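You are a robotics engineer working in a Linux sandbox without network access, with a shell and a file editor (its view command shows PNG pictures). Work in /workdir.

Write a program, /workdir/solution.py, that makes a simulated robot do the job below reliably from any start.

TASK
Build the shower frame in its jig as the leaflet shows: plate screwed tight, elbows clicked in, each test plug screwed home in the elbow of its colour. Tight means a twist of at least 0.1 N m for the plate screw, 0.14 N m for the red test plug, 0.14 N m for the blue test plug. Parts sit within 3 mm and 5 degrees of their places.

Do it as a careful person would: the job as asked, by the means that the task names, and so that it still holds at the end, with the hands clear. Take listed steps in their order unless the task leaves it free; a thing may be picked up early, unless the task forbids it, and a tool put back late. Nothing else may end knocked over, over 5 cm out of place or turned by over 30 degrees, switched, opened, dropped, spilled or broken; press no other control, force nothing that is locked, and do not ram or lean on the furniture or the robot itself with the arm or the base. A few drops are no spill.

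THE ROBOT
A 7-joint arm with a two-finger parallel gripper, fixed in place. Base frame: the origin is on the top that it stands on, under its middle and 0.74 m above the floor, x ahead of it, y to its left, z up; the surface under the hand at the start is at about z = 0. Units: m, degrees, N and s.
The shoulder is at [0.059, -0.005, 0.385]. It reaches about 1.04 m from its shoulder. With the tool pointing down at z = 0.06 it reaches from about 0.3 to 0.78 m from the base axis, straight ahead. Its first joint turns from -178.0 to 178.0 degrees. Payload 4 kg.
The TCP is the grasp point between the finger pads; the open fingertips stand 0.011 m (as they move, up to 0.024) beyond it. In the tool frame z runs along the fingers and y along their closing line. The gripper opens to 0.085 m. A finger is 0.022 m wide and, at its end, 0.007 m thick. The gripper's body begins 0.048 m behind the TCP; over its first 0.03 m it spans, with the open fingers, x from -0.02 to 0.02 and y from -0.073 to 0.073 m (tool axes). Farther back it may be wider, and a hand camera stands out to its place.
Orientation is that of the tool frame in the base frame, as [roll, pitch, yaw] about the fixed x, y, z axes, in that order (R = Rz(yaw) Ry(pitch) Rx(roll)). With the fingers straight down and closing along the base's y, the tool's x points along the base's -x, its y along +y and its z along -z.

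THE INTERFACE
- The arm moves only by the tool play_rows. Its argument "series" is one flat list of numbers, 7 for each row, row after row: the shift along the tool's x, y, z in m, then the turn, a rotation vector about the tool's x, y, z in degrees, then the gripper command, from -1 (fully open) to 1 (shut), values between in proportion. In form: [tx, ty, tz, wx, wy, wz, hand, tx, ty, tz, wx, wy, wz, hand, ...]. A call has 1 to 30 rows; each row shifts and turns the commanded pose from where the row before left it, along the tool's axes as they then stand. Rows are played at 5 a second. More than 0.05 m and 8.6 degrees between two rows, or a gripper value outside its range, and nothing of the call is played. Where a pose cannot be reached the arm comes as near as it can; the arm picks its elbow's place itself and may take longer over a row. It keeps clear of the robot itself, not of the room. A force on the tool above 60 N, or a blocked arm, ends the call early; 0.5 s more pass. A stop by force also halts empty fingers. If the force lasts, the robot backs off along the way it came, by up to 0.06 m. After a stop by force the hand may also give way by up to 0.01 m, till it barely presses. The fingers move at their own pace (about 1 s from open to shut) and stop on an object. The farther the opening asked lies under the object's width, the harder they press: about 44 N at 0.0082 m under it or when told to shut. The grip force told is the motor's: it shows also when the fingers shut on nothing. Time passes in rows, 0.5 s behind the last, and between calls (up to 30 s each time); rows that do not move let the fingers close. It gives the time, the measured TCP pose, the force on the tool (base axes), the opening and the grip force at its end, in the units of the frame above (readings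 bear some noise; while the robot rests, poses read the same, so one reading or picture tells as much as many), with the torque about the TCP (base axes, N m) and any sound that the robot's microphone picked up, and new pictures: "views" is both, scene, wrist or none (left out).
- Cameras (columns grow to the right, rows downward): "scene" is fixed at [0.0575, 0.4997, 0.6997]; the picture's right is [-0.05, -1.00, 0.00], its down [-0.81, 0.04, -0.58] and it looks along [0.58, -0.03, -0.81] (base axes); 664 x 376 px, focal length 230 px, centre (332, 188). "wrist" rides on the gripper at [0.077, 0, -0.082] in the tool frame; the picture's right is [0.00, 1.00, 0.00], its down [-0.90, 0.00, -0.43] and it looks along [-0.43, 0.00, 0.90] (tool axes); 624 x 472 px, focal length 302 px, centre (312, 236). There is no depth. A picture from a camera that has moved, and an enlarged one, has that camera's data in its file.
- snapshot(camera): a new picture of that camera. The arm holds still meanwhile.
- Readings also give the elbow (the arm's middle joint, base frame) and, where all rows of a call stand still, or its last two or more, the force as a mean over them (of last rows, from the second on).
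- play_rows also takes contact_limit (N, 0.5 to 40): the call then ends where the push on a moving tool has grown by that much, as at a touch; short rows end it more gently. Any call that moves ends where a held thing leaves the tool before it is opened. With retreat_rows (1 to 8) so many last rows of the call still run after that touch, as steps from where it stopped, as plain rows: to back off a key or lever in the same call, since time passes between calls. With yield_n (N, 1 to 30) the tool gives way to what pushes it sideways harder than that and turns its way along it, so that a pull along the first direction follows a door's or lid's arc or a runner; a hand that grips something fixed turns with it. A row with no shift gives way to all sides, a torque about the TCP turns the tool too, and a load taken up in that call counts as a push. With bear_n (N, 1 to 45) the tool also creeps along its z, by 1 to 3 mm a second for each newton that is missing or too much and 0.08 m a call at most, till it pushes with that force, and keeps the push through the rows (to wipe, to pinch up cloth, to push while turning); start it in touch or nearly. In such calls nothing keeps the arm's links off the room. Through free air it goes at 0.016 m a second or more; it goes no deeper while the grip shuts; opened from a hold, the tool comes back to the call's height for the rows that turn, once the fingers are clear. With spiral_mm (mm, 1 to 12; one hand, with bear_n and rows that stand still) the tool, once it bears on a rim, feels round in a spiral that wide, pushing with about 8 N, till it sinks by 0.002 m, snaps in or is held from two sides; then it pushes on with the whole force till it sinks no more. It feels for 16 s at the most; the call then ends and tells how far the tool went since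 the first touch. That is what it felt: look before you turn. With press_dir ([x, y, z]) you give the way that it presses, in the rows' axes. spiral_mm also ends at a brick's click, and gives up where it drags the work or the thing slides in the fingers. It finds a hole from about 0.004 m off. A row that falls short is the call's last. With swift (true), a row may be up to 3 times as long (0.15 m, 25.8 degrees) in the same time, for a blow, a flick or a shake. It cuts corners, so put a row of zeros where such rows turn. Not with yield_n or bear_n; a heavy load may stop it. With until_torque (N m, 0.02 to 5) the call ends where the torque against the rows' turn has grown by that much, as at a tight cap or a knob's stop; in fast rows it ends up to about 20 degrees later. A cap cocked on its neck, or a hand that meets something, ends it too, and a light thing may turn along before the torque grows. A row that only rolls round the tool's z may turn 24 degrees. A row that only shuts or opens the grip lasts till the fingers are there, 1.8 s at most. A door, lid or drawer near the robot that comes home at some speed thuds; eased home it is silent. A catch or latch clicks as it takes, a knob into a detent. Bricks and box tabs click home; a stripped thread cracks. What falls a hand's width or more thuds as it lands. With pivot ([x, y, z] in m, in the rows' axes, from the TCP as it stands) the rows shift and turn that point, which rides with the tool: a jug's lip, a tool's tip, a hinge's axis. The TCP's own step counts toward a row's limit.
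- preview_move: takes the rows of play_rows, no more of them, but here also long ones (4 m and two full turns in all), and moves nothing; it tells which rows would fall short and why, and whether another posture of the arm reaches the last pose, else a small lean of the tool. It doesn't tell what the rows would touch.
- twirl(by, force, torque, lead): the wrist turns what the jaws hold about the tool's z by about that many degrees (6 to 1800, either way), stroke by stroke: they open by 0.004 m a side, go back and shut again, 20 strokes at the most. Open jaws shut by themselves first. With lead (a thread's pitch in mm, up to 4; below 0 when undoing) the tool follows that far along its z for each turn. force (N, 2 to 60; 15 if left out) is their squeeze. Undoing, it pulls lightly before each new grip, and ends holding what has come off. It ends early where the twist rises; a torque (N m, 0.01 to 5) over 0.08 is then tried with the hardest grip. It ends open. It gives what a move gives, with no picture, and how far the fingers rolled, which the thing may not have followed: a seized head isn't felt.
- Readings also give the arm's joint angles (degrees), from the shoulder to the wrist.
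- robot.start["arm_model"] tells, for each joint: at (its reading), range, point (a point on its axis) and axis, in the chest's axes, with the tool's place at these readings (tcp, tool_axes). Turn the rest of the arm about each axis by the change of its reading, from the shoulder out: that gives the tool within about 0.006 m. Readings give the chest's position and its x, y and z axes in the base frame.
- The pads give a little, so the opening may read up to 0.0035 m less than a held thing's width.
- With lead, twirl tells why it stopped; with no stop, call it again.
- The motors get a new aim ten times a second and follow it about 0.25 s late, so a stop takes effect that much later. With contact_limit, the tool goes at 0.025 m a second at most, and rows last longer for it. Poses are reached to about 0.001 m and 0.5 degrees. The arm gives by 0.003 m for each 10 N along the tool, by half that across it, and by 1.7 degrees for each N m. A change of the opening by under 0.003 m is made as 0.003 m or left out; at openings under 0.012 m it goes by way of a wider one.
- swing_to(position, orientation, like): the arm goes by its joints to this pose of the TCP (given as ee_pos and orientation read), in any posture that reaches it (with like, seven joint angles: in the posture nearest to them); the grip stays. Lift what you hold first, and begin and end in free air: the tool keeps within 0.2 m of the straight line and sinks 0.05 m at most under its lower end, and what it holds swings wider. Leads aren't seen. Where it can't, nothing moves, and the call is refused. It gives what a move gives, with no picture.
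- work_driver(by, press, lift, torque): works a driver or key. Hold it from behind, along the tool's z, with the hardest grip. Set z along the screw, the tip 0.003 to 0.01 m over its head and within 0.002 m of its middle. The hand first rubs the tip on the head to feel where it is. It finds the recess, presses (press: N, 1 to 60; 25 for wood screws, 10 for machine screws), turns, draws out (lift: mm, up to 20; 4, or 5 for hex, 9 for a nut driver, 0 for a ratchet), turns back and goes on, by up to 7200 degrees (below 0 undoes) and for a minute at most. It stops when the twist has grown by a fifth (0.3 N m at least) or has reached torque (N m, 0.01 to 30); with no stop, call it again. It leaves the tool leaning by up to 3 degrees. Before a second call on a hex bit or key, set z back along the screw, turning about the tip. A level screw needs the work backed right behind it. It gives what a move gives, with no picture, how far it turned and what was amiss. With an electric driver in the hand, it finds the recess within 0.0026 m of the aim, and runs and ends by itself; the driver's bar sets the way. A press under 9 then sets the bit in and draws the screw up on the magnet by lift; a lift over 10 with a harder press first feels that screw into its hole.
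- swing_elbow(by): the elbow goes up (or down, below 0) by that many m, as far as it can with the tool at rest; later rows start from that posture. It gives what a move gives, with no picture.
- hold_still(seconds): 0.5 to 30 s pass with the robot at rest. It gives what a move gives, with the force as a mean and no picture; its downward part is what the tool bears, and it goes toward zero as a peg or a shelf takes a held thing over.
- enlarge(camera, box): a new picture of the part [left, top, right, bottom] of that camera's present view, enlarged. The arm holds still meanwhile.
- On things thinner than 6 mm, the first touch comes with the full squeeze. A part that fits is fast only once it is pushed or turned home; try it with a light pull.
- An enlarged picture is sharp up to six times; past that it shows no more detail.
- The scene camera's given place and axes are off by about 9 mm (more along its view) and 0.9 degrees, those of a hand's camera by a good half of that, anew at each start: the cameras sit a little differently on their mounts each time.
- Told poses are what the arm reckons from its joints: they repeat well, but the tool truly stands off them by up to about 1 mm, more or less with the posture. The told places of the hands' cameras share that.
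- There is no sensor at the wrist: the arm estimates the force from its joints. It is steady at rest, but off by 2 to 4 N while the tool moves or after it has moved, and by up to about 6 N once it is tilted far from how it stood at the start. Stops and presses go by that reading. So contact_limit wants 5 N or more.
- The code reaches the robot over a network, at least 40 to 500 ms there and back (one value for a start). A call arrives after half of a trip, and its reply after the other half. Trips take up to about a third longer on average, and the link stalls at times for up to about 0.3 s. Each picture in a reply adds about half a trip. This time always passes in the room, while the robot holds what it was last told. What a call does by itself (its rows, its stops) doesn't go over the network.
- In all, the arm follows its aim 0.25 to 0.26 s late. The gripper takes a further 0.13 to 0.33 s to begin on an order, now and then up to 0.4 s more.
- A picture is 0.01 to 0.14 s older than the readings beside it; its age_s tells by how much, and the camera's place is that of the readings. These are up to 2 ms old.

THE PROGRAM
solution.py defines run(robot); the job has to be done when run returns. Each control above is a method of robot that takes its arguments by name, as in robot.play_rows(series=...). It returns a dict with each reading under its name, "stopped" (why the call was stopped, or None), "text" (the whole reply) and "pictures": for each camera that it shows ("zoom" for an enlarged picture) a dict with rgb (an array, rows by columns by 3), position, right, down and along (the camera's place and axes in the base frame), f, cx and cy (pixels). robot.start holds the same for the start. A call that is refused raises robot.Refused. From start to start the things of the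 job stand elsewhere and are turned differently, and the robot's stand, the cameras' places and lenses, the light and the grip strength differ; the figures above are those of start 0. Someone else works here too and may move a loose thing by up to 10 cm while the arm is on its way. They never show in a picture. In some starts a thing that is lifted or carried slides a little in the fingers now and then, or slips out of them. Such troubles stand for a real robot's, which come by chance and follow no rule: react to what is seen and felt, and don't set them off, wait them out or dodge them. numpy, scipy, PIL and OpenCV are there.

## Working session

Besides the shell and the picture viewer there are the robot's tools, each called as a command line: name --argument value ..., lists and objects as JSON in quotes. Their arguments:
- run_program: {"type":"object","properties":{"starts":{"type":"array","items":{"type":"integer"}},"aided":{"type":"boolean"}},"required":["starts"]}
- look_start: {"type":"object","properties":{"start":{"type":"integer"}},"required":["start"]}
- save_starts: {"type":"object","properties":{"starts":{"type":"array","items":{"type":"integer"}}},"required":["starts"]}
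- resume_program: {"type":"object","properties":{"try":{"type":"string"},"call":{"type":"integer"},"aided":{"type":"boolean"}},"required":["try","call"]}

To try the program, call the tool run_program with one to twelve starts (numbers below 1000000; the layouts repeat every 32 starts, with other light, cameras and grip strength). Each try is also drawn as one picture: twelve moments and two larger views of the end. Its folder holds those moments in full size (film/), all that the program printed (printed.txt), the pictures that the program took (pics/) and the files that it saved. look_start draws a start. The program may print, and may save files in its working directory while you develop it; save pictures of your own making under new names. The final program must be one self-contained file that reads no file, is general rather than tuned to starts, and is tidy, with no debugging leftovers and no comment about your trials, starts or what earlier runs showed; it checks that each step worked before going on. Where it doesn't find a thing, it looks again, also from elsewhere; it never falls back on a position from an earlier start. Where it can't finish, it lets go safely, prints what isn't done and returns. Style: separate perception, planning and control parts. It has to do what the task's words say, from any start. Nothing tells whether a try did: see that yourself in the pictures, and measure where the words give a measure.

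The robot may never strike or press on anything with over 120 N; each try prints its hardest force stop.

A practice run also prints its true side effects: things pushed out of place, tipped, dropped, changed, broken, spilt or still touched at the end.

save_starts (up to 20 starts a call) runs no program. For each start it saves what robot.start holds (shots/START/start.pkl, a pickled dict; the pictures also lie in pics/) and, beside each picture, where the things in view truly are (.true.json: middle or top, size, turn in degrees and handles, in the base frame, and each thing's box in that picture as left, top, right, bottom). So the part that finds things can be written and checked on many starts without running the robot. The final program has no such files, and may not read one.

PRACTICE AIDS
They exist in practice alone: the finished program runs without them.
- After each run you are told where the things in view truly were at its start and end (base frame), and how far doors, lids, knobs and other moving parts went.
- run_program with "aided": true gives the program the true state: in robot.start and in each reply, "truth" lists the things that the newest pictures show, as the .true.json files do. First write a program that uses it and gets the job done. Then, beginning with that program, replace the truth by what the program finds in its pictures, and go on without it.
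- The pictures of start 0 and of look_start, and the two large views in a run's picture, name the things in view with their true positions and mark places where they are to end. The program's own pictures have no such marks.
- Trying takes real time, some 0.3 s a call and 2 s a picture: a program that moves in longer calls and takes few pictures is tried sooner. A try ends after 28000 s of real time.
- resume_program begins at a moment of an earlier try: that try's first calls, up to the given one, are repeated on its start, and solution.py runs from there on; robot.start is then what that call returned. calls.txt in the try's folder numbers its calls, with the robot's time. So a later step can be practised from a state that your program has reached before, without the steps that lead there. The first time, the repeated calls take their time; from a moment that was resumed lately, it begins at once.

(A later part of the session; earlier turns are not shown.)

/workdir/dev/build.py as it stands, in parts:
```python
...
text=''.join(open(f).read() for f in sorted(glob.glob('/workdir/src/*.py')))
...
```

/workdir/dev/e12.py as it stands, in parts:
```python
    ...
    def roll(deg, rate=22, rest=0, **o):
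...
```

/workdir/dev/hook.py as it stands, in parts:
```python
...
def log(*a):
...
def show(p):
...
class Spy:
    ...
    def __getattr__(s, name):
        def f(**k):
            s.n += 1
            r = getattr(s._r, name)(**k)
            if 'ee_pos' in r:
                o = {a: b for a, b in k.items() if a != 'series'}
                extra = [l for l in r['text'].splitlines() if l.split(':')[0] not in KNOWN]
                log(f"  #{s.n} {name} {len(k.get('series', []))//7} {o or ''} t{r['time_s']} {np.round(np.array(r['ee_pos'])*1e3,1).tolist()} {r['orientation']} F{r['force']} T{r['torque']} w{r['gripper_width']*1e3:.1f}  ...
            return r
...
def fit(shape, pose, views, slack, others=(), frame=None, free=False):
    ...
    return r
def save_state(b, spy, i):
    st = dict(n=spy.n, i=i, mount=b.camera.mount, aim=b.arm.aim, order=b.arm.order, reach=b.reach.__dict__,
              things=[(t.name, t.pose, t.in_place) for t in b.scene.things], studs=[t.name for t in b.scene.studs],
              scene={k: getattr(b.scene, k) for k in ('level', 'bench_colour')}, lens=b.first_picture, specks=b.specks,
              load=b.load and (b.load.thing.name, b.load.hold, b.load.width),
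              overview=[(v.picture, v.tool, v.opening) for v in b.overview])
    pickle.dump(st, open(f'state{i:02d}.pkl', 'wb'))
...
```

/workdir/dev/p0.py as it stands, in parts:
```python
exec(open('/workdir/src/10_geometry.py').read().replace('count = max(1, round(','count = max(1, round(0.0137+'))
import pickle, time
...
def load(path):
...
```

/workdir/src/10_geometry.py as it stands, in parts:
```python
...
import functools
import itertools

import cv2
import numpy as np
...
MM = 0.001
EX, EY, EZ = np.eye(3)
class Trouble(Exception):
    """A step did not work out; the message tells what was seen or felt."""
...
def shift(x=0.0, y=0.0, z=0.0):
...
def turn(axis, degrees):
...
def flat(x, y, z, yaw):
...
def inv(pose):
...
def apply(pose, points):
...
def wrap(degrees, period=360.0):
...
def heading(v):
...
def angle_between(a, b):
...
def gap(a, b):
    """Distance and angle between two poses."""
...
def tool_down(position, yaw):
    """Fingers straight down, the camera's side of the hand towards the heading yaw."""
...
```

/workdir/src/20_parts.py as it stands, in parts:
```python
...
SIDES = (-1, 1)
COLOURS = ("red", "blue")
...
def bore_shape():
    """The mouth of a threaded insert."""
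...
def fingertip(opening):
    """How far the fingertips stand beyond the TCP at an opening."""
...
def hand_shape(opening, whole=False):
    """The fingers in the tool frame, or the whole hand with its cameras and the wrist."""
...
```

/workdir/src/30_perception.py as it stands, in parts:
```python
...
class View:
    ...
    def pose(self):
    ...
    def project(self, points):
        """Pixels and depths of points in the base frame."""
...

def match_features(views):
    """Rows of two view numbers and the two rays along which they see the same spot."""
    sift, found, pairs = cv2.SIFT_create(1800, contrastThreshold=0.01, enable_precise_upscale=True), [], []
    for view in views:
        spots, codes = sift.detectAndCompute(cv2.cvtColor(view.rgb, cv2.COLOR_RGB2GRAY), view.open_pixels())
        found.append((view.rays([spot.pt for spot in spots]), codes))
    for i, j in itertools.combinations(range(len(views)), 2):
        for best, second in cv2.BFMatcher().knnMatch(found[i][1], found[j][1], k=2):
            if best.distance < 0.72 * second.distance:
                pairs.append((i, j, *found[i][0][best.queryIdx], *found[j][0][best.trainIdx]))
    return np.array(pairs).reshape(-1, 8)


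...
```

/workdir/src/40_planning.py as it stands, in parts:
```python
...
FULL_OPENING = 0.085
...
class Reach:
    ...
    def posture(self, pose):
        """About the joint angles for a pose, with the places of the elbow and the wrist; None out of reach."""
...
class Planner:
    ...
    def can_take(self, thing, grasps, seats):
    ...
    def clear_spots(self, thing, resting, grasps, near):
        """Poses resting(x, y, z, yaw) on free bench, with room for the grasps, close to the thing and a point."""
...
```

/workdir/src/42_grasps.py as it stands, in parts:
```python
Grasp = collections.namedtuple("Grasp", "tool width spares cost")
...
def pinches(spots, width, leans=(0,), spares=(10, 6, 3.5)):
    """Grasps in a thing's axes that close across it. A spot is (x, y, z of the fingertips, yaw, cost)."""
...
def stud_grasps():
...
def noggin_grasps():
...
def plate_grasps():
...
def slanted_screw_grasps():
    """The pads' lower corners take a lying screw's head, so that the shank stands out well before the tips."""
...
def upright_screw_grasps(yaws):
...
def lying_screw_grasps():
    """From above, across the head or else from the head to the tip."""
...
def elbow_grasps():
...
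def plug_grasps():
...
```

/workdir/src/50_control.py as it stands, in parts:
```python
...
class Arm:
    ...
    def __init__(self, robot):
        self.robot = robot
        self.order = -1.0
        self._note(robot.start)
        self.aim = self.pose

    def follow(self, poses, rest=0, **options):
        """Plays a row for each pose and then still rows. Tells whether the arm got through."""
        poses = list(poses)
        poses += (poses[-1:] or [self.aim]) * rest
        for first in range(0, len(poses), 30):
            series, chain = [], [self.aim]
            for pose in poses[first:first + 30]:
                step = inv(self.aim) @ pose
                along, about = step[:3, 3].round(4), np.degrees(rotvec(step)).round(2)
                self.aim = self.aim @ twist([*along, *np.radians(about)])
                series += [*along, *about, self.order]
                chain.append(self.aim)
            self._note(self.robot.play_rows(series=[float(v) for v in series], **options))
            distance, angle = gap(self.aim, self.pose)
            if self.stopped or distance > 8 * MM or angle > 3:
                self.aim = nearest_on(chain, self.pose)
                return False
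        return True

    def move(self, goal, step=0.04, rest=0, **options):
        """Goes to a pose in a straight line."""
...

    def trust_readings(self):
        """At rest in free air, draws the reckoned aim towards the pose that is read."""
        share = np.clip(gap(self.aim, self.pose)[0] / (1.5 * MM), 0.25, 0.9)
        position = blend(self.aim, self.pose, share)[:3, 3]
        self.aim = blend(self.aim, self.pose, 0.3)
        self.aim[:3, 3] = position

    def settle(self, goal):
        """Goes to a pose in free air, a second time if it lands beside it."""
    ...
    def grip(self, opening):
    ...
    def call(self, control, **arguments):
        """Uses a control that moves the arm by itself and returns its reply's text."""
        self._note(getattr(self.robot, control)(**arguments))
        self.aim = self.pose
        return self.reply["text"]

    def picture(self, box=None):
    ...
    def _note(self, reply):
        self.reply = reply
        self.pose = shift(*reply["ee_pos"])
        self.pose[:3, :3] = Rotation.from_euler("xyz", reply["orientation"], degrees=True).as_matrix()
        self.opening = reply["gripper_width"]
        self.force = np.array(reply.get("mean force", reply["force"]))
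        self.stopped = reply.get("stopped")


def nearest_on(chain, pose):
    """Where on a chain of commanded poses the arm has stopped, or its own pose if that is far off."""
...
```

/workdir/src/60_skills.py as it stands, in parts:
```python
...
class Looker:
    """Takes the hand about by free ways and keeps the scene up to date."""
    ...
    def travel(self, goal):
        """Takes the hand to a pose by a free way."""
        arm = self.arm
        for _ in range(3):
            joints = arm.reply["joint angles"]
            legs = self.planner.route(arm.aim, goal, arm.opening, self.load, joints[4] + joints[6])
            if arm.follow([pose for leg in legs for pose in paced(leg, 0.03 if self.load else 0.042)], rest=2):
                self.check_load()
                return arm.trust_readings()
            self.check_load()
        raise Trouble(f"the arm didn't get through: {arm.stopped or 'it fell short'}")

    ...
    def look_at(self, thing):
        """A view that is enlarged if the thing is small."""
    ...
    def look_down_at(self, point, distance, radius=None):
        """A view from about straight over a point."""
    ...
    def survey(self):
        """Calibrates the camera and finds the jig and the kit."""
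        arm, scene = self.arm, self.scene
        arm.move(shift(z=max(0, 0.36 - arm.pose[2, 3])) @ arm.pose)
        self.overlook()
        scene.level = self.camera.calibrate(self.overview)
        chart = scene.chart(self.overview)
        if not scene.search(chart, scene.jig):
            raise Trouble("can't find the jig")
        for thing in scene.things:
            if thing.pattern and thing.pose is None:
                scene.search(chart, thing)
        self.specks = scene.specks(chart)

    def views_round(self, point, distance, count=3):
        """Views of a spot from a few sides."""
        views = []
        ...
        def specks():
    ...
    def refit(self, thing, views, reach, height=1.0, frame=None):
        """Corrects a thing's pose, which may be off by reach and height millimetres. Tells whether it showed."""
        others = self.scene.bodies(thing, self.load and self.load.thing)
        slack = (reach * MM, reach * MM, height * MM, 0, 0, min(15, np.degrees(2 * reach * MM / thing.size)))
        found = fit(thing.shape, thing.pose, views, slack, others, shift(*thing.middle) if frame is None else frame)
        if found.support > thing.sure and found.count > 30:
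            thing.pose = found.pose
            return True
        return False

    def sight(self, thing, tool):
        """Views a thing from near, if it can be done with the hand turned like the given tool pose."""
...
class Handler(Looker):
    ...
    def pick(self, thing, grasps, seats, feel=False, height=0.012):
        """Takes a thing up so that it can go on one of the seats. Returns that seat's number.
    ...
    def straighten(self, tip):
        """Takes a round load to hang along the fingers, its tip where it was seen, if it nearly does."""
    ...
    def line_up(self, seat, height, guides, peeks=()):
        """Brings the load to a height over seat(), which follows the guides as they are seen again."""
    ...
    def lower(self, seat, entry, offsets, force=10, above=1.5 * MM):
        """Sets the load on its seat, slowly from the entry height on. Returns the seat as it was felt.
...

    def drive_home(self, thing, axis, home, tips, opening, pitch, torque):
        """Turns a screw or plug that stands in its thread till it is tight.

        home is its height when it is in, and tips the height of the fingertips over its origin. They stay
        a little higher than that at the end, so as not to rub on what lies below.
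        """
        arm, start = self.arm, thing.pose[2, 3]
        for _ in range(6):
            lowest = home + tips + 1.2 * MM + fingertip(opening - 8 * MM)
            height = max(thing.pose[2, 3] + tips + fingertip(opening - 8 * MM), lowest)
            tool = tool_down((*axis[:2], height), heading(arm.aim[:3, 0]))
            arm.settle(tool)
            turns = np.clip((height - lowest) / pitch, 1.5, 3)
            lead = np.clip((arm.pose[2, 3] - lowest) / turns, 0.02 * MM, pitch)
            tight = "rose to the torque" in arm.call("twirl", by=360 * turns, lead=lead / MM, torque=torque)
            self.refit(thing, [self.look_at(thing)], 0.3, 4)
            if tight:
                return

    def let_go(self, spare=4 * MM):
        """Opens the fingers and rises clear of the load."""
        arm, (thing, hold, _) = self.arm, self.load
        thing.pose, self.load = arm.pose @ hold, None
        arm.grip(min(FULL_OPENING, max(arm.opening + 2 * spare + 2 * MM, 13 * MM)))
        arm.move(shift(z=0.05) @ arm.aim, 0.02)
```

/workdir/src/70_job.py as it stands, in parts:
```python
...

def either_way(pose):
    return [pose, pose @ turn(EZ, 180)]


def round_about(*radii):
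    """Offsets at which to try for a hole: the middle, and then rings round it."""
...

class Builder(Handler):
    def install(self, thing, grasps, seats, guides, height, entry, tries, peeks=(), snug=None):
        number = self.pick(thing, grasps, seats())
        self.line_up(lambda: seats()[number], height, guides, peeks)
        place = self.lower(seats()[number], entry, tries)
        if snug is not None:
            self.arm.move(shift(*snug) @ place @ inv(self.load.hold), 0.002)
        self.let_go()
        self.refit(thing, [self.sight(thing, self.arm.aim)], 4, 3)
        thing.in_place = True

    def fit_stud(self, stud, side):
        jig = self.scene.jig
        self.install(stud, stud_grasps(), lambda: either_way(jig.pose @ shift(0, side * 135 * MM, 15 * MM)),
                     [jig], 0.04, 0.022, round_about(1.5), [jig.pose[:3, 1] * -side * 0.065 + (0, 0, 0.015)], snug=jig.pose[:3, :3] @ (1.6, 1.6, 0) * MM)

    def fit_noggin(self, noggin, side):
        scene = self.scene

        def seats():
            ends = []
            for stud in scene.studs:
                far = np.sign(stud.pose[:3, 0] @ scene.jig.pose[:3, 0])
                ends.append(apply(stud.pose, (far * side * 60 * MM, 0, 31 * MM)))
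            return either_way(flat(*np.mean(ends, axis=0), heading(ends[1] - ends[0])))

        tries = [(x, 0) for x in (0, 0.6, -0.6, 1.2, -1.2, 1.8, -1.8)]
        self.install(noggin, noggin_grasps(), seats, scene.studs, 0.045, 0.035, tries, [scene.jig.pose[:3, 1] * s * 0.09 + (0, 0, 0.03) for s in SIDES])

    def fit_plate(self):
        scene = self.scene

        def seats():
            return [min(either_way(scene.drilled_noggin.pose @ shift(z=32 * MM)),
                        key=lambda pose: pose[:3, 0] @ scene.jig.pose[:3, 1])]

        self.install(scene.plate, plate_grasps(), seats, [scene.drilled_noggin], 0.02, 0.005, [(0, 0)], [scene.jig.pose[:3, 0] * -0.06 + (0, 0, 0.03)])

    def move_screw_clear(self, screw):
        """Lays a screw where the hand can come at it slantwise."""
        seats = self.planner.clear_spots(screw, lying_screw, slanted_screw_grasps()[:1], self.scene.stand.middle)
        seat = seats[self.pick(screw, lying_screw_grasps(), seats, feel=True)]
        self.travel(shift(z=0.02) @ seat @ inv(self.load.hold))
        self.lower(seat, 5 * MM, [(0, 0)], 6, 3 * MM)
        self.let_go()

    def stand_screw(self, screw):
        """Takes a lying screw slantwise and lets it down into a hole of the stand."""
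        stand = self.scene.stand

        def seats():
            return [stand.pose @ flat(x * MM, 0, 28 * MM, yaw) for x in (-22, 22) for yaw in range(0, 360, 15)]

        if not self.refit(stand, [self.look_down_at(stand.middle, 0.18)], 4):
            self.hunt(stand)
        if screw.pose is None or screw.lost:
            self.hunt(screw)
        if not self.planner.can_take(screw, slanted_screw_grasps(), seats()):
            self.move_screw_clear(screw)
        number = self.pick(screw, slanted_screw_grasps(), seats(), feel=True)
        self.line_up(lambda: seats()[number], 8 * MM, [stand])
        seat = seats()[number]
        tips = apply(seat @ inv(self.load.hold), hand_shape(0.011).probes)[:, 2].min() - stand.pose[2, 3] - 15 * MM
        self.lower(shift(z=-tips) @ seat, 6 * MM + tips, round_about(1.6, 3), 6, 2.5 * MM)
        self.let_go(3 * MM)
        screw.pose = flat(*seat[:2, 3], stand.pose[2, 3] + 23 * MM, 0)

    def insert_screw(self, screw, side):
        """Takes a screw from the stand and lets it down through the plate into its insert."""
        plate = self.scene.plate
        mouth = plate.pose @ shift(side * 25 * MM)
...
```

```bash
cd /workdir && python - <<'E'
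import re
def sub(p,a,b):
    s=open(p).read(); assert a in s,(p,a); open(p,'w').write(s.replace(a,b,1))
def between(p,a,b,new):
    s=open(p).read(); i=s.index(a); j=s.index(b,i) if b else len(s); open(p,'w').write(s[:i]+new+s[j:])
p='src/50_control.py'
sub(p,'''        self.order = -1.0
''','''        self.order, self.heard = -1.0, []
''')
sub(p,'''                self.aim = nearest_on(chain, self.pose)
''','''                self.aim = self.pose if "measured one" in (self.stopped or "") else nearest_on(chain, self.pose)
''')
sub(p,'''    def trust_readings(self):''','''    def roll(self, degrees, rate=22.5, rest=0, **options):
        """Turns the hand about its fingers, clockwise as seen from behind, by rate degrees a row at most."""
        count = max(1, int(np.ceil(abs(degrees) / rate)))
        return self.follow([self.aim @ turn(EZ, degrees * (i + 1) / count) for i in range(count)], rest, **options)

    def bear(self, force):
        """Pushes along the fingers with a force for a moment."""
        self.call("play_rows", series=[0, 0, 0, 0, 0, 0, self.order] * 7, bear_n=force)

    def trust_readings(self):''')
sub(p,'''        """Uses a control that moves the arm by itself and returns its reply's text."""
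        self._note(getattr(self.robot, control)(**arguments))
        self.aim = self.pose
        return self.reply["text"]
''','''        """Uses a control that moves the arm by itself."""
        self._note(getattr(self.robot, control)(**arguments))
        self.aim = self.pose
''')
sub(p,'''        self.stopped = reply.get("stopped")
''','''        self.stopped = reply.get("stopped")
        self.heard += re.findall("[a-z]+", str(reply.get("heard", "")))
''')
sub('src/10_geometry.py','import itertools\n','import itertools\nimport re\n')

p='src/30_perception.py'
sub(p,'''def match_features(views):''','''def looks_the_same(before, after, point, radius):
    """Whether the level patch round a point shows the same pattern in two views."""
    steps = np.linspace(-2.2 * radius, 2.2 * radius, 81)
    grid = point + np.stack([*np.meshgrid(steps, steps), np.zeros((81, 81))], axis=-1).reshape(-1, 3)
    patches = [cv2.remap(view.tone, view.project(grid)[0].reshape(81, 81, 2).astype(np.float32), None,
                         cv2.INTER_LINEAR).mean(2) for view in (before, after)]
    a, b = [cv2.GaussianBlur(patch, (0, 0), 0.8) - cv2.GaussianBlur(patch, (0, 0), 3) for patch in patches]
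    return cv2.matchTemplate(a, b[22:59, 22:59], cv2.TM_CCOEFF_NORMED).max() > 0.55


def match_features(views):''')

p='src/60_skills.py'
sub(p,'''        arm = self.arm
        for _ in range(3):
            joints =''','''        arm, posture = self.arm, self.reach.posture(self.arm.pose)
        if posture and not self.load and posture[1][2] - arm.reply["elbow"][2] > 0.05:
            arm.call("swing_elbow", by=float(posture[1][2] - arm.reply["elbow"][2]))
        for _ in range(3):
            joints =''')
between(p,'    def drive_home(','    def let_go(','')
open(p,'a').write('''
    def put_aside(self):
        """Sets the load down on free bench as it hangs, or stands it on its foot if it hangs nearly so."""
        thing, hold, width = self.load
        hanging = self.arm.pose @ hold
        tilt = np.eye(4) if angle_between(hanging[:3, 2], EZ) < 20 else shift(*-hanging[:3, 3]) @ hanging
        low = min(apply(tilt, thing.shape.probes)[:, 2].min(),
                  apply(tilt @ inv(hold), hand_shape(round(width, 3), True).probes)[:, 2].min())
        spots = self.planner.clear_spots(thing, lambda x, y, z, yaw: flat(x, y, z - low, yaw) @ tilt,
                                         [Grasp(inv(hold), width, (), 0)], hanging[:3, 3])
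        if not spots:
            raise Trouble(f"found no free place for the {thing.name}")
        self.set_down(spots[0])
        thing.lost = thing in self.scene.screws

    def set_down(self, spot):
        self.travel(shift(z=0.02) @ spot @ inv(self.load.hold))
        self.arm.move(shift(z=-4 * MM) @ spot @ inv(self.load.hold), 0.003, contact_limit=7)
        self.let_go()

    def press_down(self, tool, opening, forces, done):
        """Presses with the fingertips at a pose, harder and harder till done() tells that it is enough."""
        arm = self.arm
        arm.grip(opening)
        self.travel(shift(z=0.012) @ tool)
        if not arm.move(shift(z=-5 * MM) @ tool, 0.002, contact_limit=6):
            for force in forces:
                if not done():
                    arm.bear(force)
            arm.bear(2)
        arm.move(shift(z=0.04) @ arm.aim, 0.01)
        return done()
''')

p='src/70_job.py'
between(p,'class Builder',None,'''class Builder(Handler):
    """The steps of the job. Each starts with an empty hand and may be begun anew after a Trouble."""

    def install(self, thing, grasps, seats, guides, height, entry, tries, peeks=(), snug=None):
        """Takes a part to one of its seats() and sees that it sits there."""
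        number = self.pick(thing, grasps, seats())
        self.line_up(lambda: seats()[number], height, guides, peeks)
        place = self.lower(seats()[number], entry, tries)
        if snug is not None:
            self.arm.move(shift(*snug) @ place @ inv(self.load.hold), 0.002)
        self.let_go()
        thing.lost = not self.refit(thing, [self.sight(thing, self.arm.aim)], 4, 2)
        distance, angle = gap(thing.pose, place)
        if thing.lost or distance > 4 * MM or angle > 3:
            raise Trouble(f"the {thing.name} doesn't sit in its place")
        thing.pose = flat(*thing.pose[:2, 3], place[2, 3], heading(thing.pose[:3, 0]))

    def fit_stud(self, stud, side):
        jig = self.scene.jig
        self.install(stud, stud_grasps(), lambda: either_way(jig.pose @ shift(0, side * 135 * MM, 15 * MM)),
                     [jig], 0.04, 0.022, round_about(1.5), [jig.pose[:3, 1] * -side * 0.065 + (0, 0, 0.015)],
                     snug=jig.pose[:3, :3] @ (1.6, 1.6, 0) * MM)

    def fit_noggin(self, noggin, side):
        scene = self.scene

        def seats():
            ends = []
            for stud in scene.studs:
                far = np.sign(stud.pose[:3, 0] @ scene.jig.pose[:3, 0])
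                ends.append(apply(stud.pose, (far * side * 60 * MM, 0, 31 * MM)))
            return either_way(flat(*np.mean(ends, axis=0), heading(ends[1] - ends[0])))

        tries = [(x, 0) for x in (0, 0.6, -0.6, 1.2, -1.2, 1.8, -1.8)]
        peeks = [scene.jig.pose[:3, 1] * s * 0.09 + (0, 0, 0.03) for s in SIDES]
        self.install(noggin, noggin_grasps(), seats, scene.studs, 0.045, 0.035, tries, peeks)

    def plate_seat(self):
        scene = self.scene
        return min(either_way(scene.drilled_noggin.pose @ shift(z=32 * MM)),
                   key=lambda pose: pose[:3, 0] @ scene.jig.pose[:3, 1])

    def fit_plate(self):
        scene = self.scene
        self.install(scene.plate, plate_grasps(), lambda: [self.plate_seat()], [scene.drilled_noggin], 0.02, 0.005,
                     [(0, 0)], [scene.jig.pose[:3, 0] * -0.06 + (0, 0, 0.03)])

    def square_plate(self):
        """Sees that the loose plate lies square over its holes; if it doesn't, shuts the fingers on it once."""
        scene, arm = self.scene, self.arm
        for _ in range(3):
            views = [self.look_down_at(scene.plate.middle, 0.22)]
            if not (self.refit(scene.drilled_noggin, views, 2, 0) and self.refit(scene.plate, views, 4, 0)):
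                views += self.views_round(scene.plate.middle, 0.25)
                if not (self.refit(scene.drilled_noggin, views, 3, 0) and self.refit(scene.plate, views, 9, 0)):
                    raise Trouble("the mixer plate doesn't show on its noggin")
            seat = self.plate_seat()
            distance, angle = gap(scene.plate.pose, seat)
            if distance < 1.3 * MM and angle < 0.9:
                return
            tool = min((seat @ shift(*(inv(seat) @ scene.plate.pose)[0, 3] * EX) @ grasp.tool
                        for grasp in pinches([(0, 0, 3, 0, 0)], 52)), key=self.reach.strain)
            arm.grip(66 * MM)
            self.travel(shift(z=0.03) @ tool)
            arm.settle(shift(z=0.02) @ tool)
            if arm.move(tool, 0.004, contact_limit=8):
                arm.grip(0)
                arm.move(seat @ inv(shift(*(inv(seat) @ scene.plate.pose)[0, 3] * EX) @ seat) @ tool, 0.001, rest=1)
                arm.grip(66 * MM)
            arm.move(shift(z=0.04) @ arm.aim, 0.015)
        if distance > 2.5 * MM or angle > 2:
            raise Trouble("the mixer plate lies askew")

    def stand_screw(self, screw):
        """Takes a lying screw slantwise and lets it down into a hole of the stand."""
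        stand = self.scene.stand

        def seats():
            return [stand.pose @ flat(x * MM, 0, 28 * MM, yaw) for x in (-22, 22) for yaw in range(0, 360, 15)]

        if stand.pose is None or not self.refit(stand, [self.look_down_at(stand.middle, 0.18)], 4):
            self.hunt(stand)
        if not self.planner.can_take(screw, slanted_screw_grasps(), seats()):
            spots = self.planner.clear_spots(screw, lying_screw, slanted_screw_grasps()[:1], stand.middle)
            self.set_down(spots[self.pick(screw, lying_screw_grasps(), spots, feel=True)])
        number = self.pick(screw, slanted_screw_grasps(), seats(), feel=True)
        self.line_up(lambda: seats()[number], 8 * MM, [stand])
        seat = seats()[number]
        tips = apply(seat @ inv(self.load.hold), hand_shape(0.011).probes)[:, 2].min() - stand.pose[2, 3] - 15 * MM
        self.lower(shift(z=-tips) @ seat, 6 * MM + tips, round_about(1.6, 3), 6, 2.5 * MM)
        self.let_go(3 * MM)
        screw.pose = flat(*seat[:2, 3], stand.pose[2, 3] + 23 * MM, 0)

    def insert_screw(self, screw, side):
        """Takes a screw by way of the stand and lets it down through the plate into its insert."""
        if screw.pose is None or screw.lost:
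            self.hunt(screw)
        if angle_between(screw.pose[:3, 2], EZ) > 30:
            self.stand_screw(screw)
        self.square_plate()
        mouth = self.plate_seat() @ shift(side * 25 * MM)
        found = fit(bore_shape(), mouth, [self.look_down_at(mouth[:3, 3], 0.15, 0.01)], (2 * MM, 2 * MM, 0, 0, 0, 0))
        if found.support < 0.4:
            raise Trouble("the insert doesn't show through the plate's hole")
        seat = found.pose @ shift(z=9 * MM)
        screw.pose = flat(*screw.pose[:3, 3], heading(mouth[:3, 0]))
        self.pick(screw, upright_screw_grasps([90]), [seat], height=0.014)
        self.line_up(lambda: seat, 0.016, [])
        self.straighten((0, 0, -0.016))
        self.lower(seat, 0.014, round_about(1.4, 2.6), 6, 2.5 * MM)
        self.let_go(2 * MM, 0.016)
        screw.pose = seat
        if not self.refit(screw, [self.look_at(screw)], 1.5, 3):
            screw.lost = True
            raise Trouble(f"the {screw.name} doesn't stand in its insert")

    def hover_over(self, thing, opening, height, roll):
        """Brings the fingers over the axis of a screw or plug, turned back by roll for a stroke."""
        self.arm.grip(opening)
        self.travel(tool_down(thing.pose[:3, 3] + height * EZ, heading(thing.pose[:3, 3] - self.reach.shoulder) + roll))

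    def tighten_screw(self, screw):
        """Turns a screw by its head till the pads slide round it. The fingertips must not rub on the plate."""
        arm, opening = self.arm, 15 * MM
        self.hover_over(screw, opening, 0.04, 110)
        if not self.refit(screw, [self.look_at(screw)], 2, 3):
            raise Trouble(f"the {screw.name} doesn't show in its insert")
        yaw, plate = heading(arm.aim[:3, 0]), self.plate_seat()[2, 3] + 3 * MM
        arm.settle(tool_down((*screw.pose[:2, 3], screw.pose[2, 3] + 6 * MM + fingertip(opening)), yaw))
        arm.move(tool_down((*screw.pose[:2, 3], plate - 4 * MM + fingertip(opening)), yaw), 0.0015, contact_limit=6)
        touch = arm.pose[2, 3]
        if abs(touch - fingertip(opening) - plate) > 2 * MM:
            raise Trouble(f"the fingers don't get down round the {screw.name}")
        plate, before, stuck = touch - fingertip(opening), None, 0

        def stroke(degrees, rate, clear, **options):
            arm.move(tool_down((*screw.pose[:2, 3], touch + clear), yaw), 0.002, rest=1)
            arm.trust_readings()
            arm.grip(0)
            through = arm.roll(degrees, rate, **options)
            held = arm.opening > 9 * MM
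            if not held:
                arm.move(shift(z=4 * MM) @ arm.aim, 0.002)
            arm.grip(opening)
            arm.roll(-((yaw - heading(arm.aim[:3, 0]) + 30) % 360 - 30), rest=1)
            return held, through

        for _ in range(24):
            left = screw.pose[2, 3] - plate
            degrees = 225 if left > 1.3 * MM else 135
            held, _ = stroke(degrees, 22.5 if left > 1.3 * MM else 15,
                             max(left - 2.5 * MM, 0.45 * MM + min(degrees / 300 * MM, max(left, 0) + 0.3 * MM)))
            view = self.look_at(screw)
            if not self.refit(screw, [view], 0.4, 2):
                raise Trouble(f"the {screw.name} doesn't show in its insert")
            still = before is not None and looks_the_same(before, view, apply(screw.pose, (0, 0, 4 * MM)), 2.8 * MM)
            before, stuck = view, stuck + held if still else 0
            if stuck == 2:
                break
        if stuck < 2 or screw.pose[2, 3] - plate > 1.5 * MM:
            raise Trouble(f"the {screw.name} doesn't go home")
        felt = 0
        for _ in range(8):
            stroke(24, 3, 0.7 * MM)
            felt += stroke(20, 4, 0.7 * MM, until_torque=SCREW_TWIST) == (True, False)
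            if felt == 2:
                return arm.move(shift(z=0.04) @ arm.aim, 0.01)
        raise Trouble(f"the {screw.name} is home, but its twist wasn't felt")

    def elbow_seat(self, colour):
        scene = self.scene
        ring = apply(scene.plate.pose, ((75 if colour == "blue" else -75) * MM, 0, 3 * MM))
        clip = min(apply(scene.clip_noggin.pose, [(s * 75 * MM, 0, 0) for s in SIDES]),
                   key=lambda point: np.linalg.norm(point - ring))
        return flat(*ring, heading(clip - ring))

    def lay_elbow(self, colour):
        """Lays an elbow with its foot in the ring of its colour and its pipe in the clip."""
        scene = self.scene
        views = self.views_round(self.elbow_seat(colour)[:3, 3] * (1, 0.5, 1) + scene.jig.pose[:3, 3] * (0, 0.5, 0), 0.26, 2)
        for guide in (scene.plate, scene.clip_noggin):
            if not self.refit(guide, views, 4, 0):
                raise Trouble(f"the {guide.name} doesn't show in its place")
        self.install(scene.elbows[colour], elbow_grasps(), lambda: [shift(z=MM) @ self.elbow_seat(colour)], [],
                     0.03, 0.014, round_about(1.2))

    def click_in(self, colour, top):
        """Presses on an elbow's socket, or on the plug whose top is that high over its foot, till it snaps."""
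        arm, elbow = self.arm, self.scene.elbows[colour]
        opening = 19 * MM if top < 45 * MM else 0
        yaw = heading(elbow.pose[:3, 3] - self.reach.shoulder) if opening else heading(self.scene.plugs[colour].pose[:3, 0]) + 90
        tool = min(either_way(tool_down(elbow.pose[:3, 3] + (top + fingertip(opening)) * EZ, yaw)), key=self.reach.strain)
        arm.heard = []
        return self.press_down(tool, opening, (25, 35, 45, 45), lambda: "snap" in arm.heard)

    def fit_elbow(self, colour):
        self.lay_elbow(colour)
        if not self.click_in(colour, 40 * MM):
            raise Trouble(f"the {colour} elbow didn't click")

    def set_plug(self, colour):
        """Stands a plug in the thread of its elbow."""
        scene, plug, elbow = self.scene, self.scene.plugs[colour], self.scene.elbows[colour]
        if not self.refit(elbow, [self.look_down_at(elbow.pose[:3, 3] + 0.03 * EZ, 0.19)], 3, 0):
            raise Trouble(f"the {elbow.name} doesn't show in its place")
        seats = [flat(*elbow.pose[:2, 3], elbow.pose[2, 3] + 33 * MM, yaw) for yaw in range(0, 360, 30)]
        seat = seats[self.pick(plug, plug_grasps(), seats)]
        self.line_up(lambda: seat, 0.02, [])
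        self.lower(seat, 0.011, round_about(1.2, 2.4), 6, 3.5 * MM)
        self.let_go()
        plug.lost = not self.refit(plug, [self.look_at(plug)], 1.5, 3)
        if plug.lost:
            raise Trouble(f"the {plug.name} doesn't stand in its elbow")

    def tighten_plug(self, colour):
        """Turns a plug by the ends of its wing, bearing down a little, till it stops twice running."""
        arm, plug, elbow = self.arm, self.scene.plugs[colour], self.scene.elbows[colour]
        out, stops, opening = heading(plug.pose[:3, 3] - self.reach.shoulder), 0, 43 * MM
        arm.grip(opening)
        for _ in range(16):
            yaw = out + 50 + wrap(heading(plug.pose[:3, 1]) - out - 50, 180)
            tool = tool_down(plug.pose[:3, 3] + (11 * MM + fingertip(33 * MM)) * EZ, yaw)
            if gap(arm.aim, tool)[0] > 0.01:
                self.hover_over(plug, opening, 0.07, yaw - out)
            else:
                arm.roll(wrap(heading(arm.aim[:3, 0]) - out) - (yaw - out))
            if not self.refit(plug, [self.look_at(plug)], 1, 1.5):
                raise Trouble(f"the {plug.name} doesn't show in its elbow")
            arm.settle(tool_down((*plug.pose[:2, 3], tool[2, 3]), yaw))
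            arm.grip(0)
            arm.move(shift(z=-2.5 * MM) @ arm.aim, 0.002)
            near_home = plug.pose[2, 3] - elbow.pose[2, 3] < 29.5 * MM
            through = arm.roll(40 if stops else 90 if near_home else 180, 4 if stops else 8 if near_home else 15,
                               until_torque=PLUG_TWIST)
            turned = (yaw - heading(arm.pose[:3, 0]) + 20) % 360 - 20
            arm.grip(opening)
            plug.pose = plug.pose @ turn(EZ, -turned) @ shift(z=-turned / 360 * 1.8 * MM)
            stops = 0 if through else 1 if turned > 25 else stops + 1
            if stops == 3:
                break
        arm.move(shift(z=0.04) @ arm.aim, 0.01)
        if stops < 3 or not self.refit(plug, [self.look_at(plug)], 1, 2):
            raise Trouble(f"the {plug.name} doesn't go home")

    def steps(self):
        scene, partial = self.scene, functools.partial
        return [("survey of the bench", self.survey),
                *[(f"{name} stud in the jig", lambda i=i: self.fit_stud(scene.studs[i], SIDES[i]))
                  for i, name in enumerate(("right", "left"))],
                ("drilled noggin on the studs", partial(self.fit_noggin, scene.drilled_noggin, 1)),
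                ("clip noggin on the studs", partial(self.fit_noggin, scene.clip_noggin, -1)),
                ("mixer plate on the drilled noggin", self.fit_plate),
                *[(f"{screw.name} in its insert", partial(self.insert_screw, screw, side))
                  for screw, side in zip(scene.screws, SIDES)],
                ("mixer plate square", self.square_plate),
                *[(f"{screw.name} tight", partial(self.tighten_screw, screw)) for screw in scene.screws],
                *[(f"{colour} elbow clicked in", partial(self.fit_elbow, colour)) for colour in COLOURS],
                *[step for colour in COLOURS for step in (
                    (f"{colour} test plug in its elbow", partial(self.set_plug, colour)),
                    (f"{colour} test plug tight", partial(self.tighten_plug, colour)))]]

    def free_hand(self):
        """Puts down what the fingers hold, or else lets go and rises a little."""
        arm = self.arm
        if self.load:
            self.put_aside()
        elif arm.pose[2, 3] < 0.17:
            arm.grip(min(FULL_OPENING, max(arm.opening + 5 * MM, 15 * MM)))
            arm.move(shift(z=0.04) @ arm.aim, 0.01)

    def attempt(self, name, step):
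        """Tries a step a few times. Tells whether it worked."""
        for tries in range(5):
            try:
                if tries:
                    self.free_hand()
                step()
                return True
            except (Trouble, self.arm.robot.Refused) as trouble:
                print(f"{name}: {trouble}")
        return False
''')
sub('src/70_job.py','''def either_way(pose):''','''SCREW_TWIST, PLUG_TWIST = 0.1, 0.4


def either_way(pose):''')
p='src/60_skills.py'
sub(p,'''    def let_go(self, spare=4 * MM):''','''    def let_go(self, spare=4 * MM, rise=0.05):''')
sub(p,'''        arm.move(shift(z=0.05) @ arm.aim, 0.02)''','''        arm.move(shift(z=rise) @ arm.aim, 0.02, rest=1)''')
sub(p,'''        self.specks = scene.specks(chart)
''','''        self.specks = scene.specks(chart)
        if all(stud.pose is not None for stud in scene.studs):
            scene.studs.sort(key=lambda stud: stud.pose[:3, 3] @ scene.jig.pose[:3, 1])
''')
sub(p,'''        slack = (reach * MM, reach * MM, height * MM,''','''        slack = (reach * MM, reach * MM, height * MM,''')
p='src/70_job.py'
sub(p,'''            tool = min((seat @ shift(*(inv(seat) @ scene.plate.pose)[0, 3] * EX) @ grasp.tool
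                        for grasp in pinches([(0, 0, 3, 0, 0)], 52)), key=self.reach.strain)
''','''            square = min((seat @ grasp.tool for grasp in pinches([(0, 0, 3, 0, 0)], 52)), key=self.reach.strain)
            tool = shift(*seat[:3, 0] * (inv(seat) @ scene.plate.pose)[0, 3]) @ square
''')
sub(p,'''arm.move(seat @ inv(shift(*(inv(seat) @ scene.plate.pose)[0, 3] * EX) @ seat) @ tool, 0.001, rest=1)''','''arm.move(square, 0.001, rest=1)''')
sub(p,'''        views = self.views_round(self.elbow_seat(colour)[:3, 3] * (1, 0.5, 1) + scene.jig.pose[:3, 3] * (0, 0.5, 0), 0.26, 2)
''','''        views = self.views_round(apply(self.elbow_seat(colour), (0.05, 0, 0)), 0.24, 2)
''')
# hook
p='dev/hook.py'
sub(p,"step()\n","ok = b.attempt(name, step)\n            log(f'  truth', *[f\"{t['name']} {t['centre']} {t['yaw']} t{t['tilt']};\" for t in spy.truth])\n            if not ok: raise Trouble('GAVE UP ' + name)\n")
sub(p,"s.n = 0\n","s.n = 0; s.truth = []\n")
sub(p,"            if 'ee_pos' in r:","            if r.get('truth'): s.truth = r['truth']\n            if 'ee_pos' in r:")
sub(p,"w{r['gripper_width']*1e3:.1f} q","w{r['gripper_width']*1e3:.1f} g{r['gripper_force']:.0f} q")
sub(p,"def save_state(","""_print = print
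def print(*a): log('!!!', *a); _print(*a)
_same = looks_the_same
def looks_the_same(*a):
    r = _same(*a); log('  same', r); return r
_hunt = Looker.hunt; HUNTS = [0]
def hunt(s, thing):
    log(' hunt', thing.name, thing.pose is not None and show(thing.pose))
    if thing.pose is not None:
        HUNTS[0] += 1; s.arm.grip(FULL_OPENING); at = thing.pose[:3, 3]
        V = [v for d in ((0.22, 0.36) if thing.size < 0.06 else (0.36,)) for v in s.views_round(at, d, 4)]
        pickle.dump((thing.name, thing.pose, [(v.picture, v.tool, v.opening) for v in V], s.camera.mount, {t.name: t.pose for t in s.scene.things},
                     s.scene.level, s.scene.bench_colour, s.arm.robot.truth), open(f'hunt{HUNTS[0]:02d}.pkl', 'wb'))
        log('  truth', *[f"{t['name']} {t['centre']} {t['yaw']} t{t['tilt']};" for t in s.arm.robot.truth if t['name'].split()[-1] in thing.name or 'tail' in t['name'] and 'elbow' in thing.name])
    _hunt(s, thing)
    log(' found', show(thing.pose))
Looker.hunt = hunt
def save_state(""")
E
cat > dev/e13.py <<'E'
_steps = Builder.steps
def steps(self):
    s = _steps(self); return [('x', None)] * 11 + s[8:]
Builder.steps = steps
E
python dev/build.py dev/hook.py dev/e13.py @023_start0:11
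```

```text
try 023_start0 call 302
```

resume_program --try "023_start0" --call 302

```text
start 0: the program crashed; ended at 542 s after 0 calls; force stops 0; side effects: none; picture: runs/028_start0/film.png
truly, at the start (base frame, m): housed stud middle [0.274, 0.603, 0.032], turned -19.0 degrees; housed stud middle [0.362, -0.053, 0.032], turned -180.0 degrees; drilled noggin middle [0.423, 0.498, 0.016], turned 1.0 degrees; clip noggin middle [0.234, 0.396, 0.029], turned 174.0 degrees; mixer plate middle [0.467, 0.235, 0.01], turned -97.0 degrees; plate screw middle [0.569, -0.085, 0.004], turned -20.0 degrees; red elbow tail middle [0.206, -0.218, 0.02], turned -88.0 degrees; red test plug middle [0.39, -0.211, 0.019], turned -92.0 degrees; plate screw middle [0.429, -0.133, 0.004], turned -22.0 degrees; blue elbow tail middle [0.214, -0.143, 0.02], turned -99.0 degrees; blue test plug middle [0.475, -0.167, 0.019], turned -16.0 degrees; leaflet middle [0.623, 0.16, 0.133], turned -90.0 degrees
truly, at the end (base frame, m): housed stud middle [0.296, 0.301, 0.047], turned 0.0 degrees; housed stud middle [0.296, 0.031, 0.047], turned -180.0 degrees; drilled noggin middle [0.356, 0.166, 0.062], turned 90.0 degrees; clip noggin middle [0.236, 0.166, 0.075], turned -90.0 degrees; mixer plate middle [0.355, 0.166, 0.088], turned -88.0 degrees; plate screw middle [0.356, 0.141, 0.081], turned -73.0 degrees; red elbow tail middle [0.206, -0.218, 0.02], turned -88.0 degrees; red test plug middle [0.39, -0.211, 0.019], turned -92.0 degrees; plate screw middle [0.356, 0.191, 0.081], turned 59.0 degrees; blue elbow tail middle [0.214, -0.143, 0.02], turned -99.0 degrees; blue test plug middle [0.475, -0.167, 0.019], turned -16.0 degrees; leaflet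 middle [0.623, 0.16, 0.133], turned -90.0 degrees
Traceback (most recent call last):
  File "solution.py", line 1935, in run
    log(f'=== {i} {name} (call {spy.n}, cpu {time.process_time():.0f})'); ok = b.attempt(name, step)
    ~~~^^^^^^^^^^^^^^^^^^^^^^^^^^^^^^^^^^^^^^^^^^^^^^^^^^^^^^^^^^^^^^^^^
  File "solution.py", line 1862, in log
    with open('log.txt', 'a') as f: print(*a, file=f)
                                    ~~~~~^^^^^^^^^^^^
TypeError: print() got an unexpected keyword argument 'file'

During handling of the above exception, another exception occurred:

Traceback (most recent call last):
  File "solution.py", line 1943, in run
    save_state(b, spy, 99); log(traceback.format_exc()); print(traceback.format_exc().splitlines()[-1])
                            ~~~^^^^^^^^^^^^^^^^^^^^^^^^
  File "solution.py", line 1862, in log
    with open('log.txt', 'a') as f: print(*a, file=f)
                                    ~~~~~^^^^^^^^^^^^
TypeError: print() got an unexpected keyword argument 'file'
```

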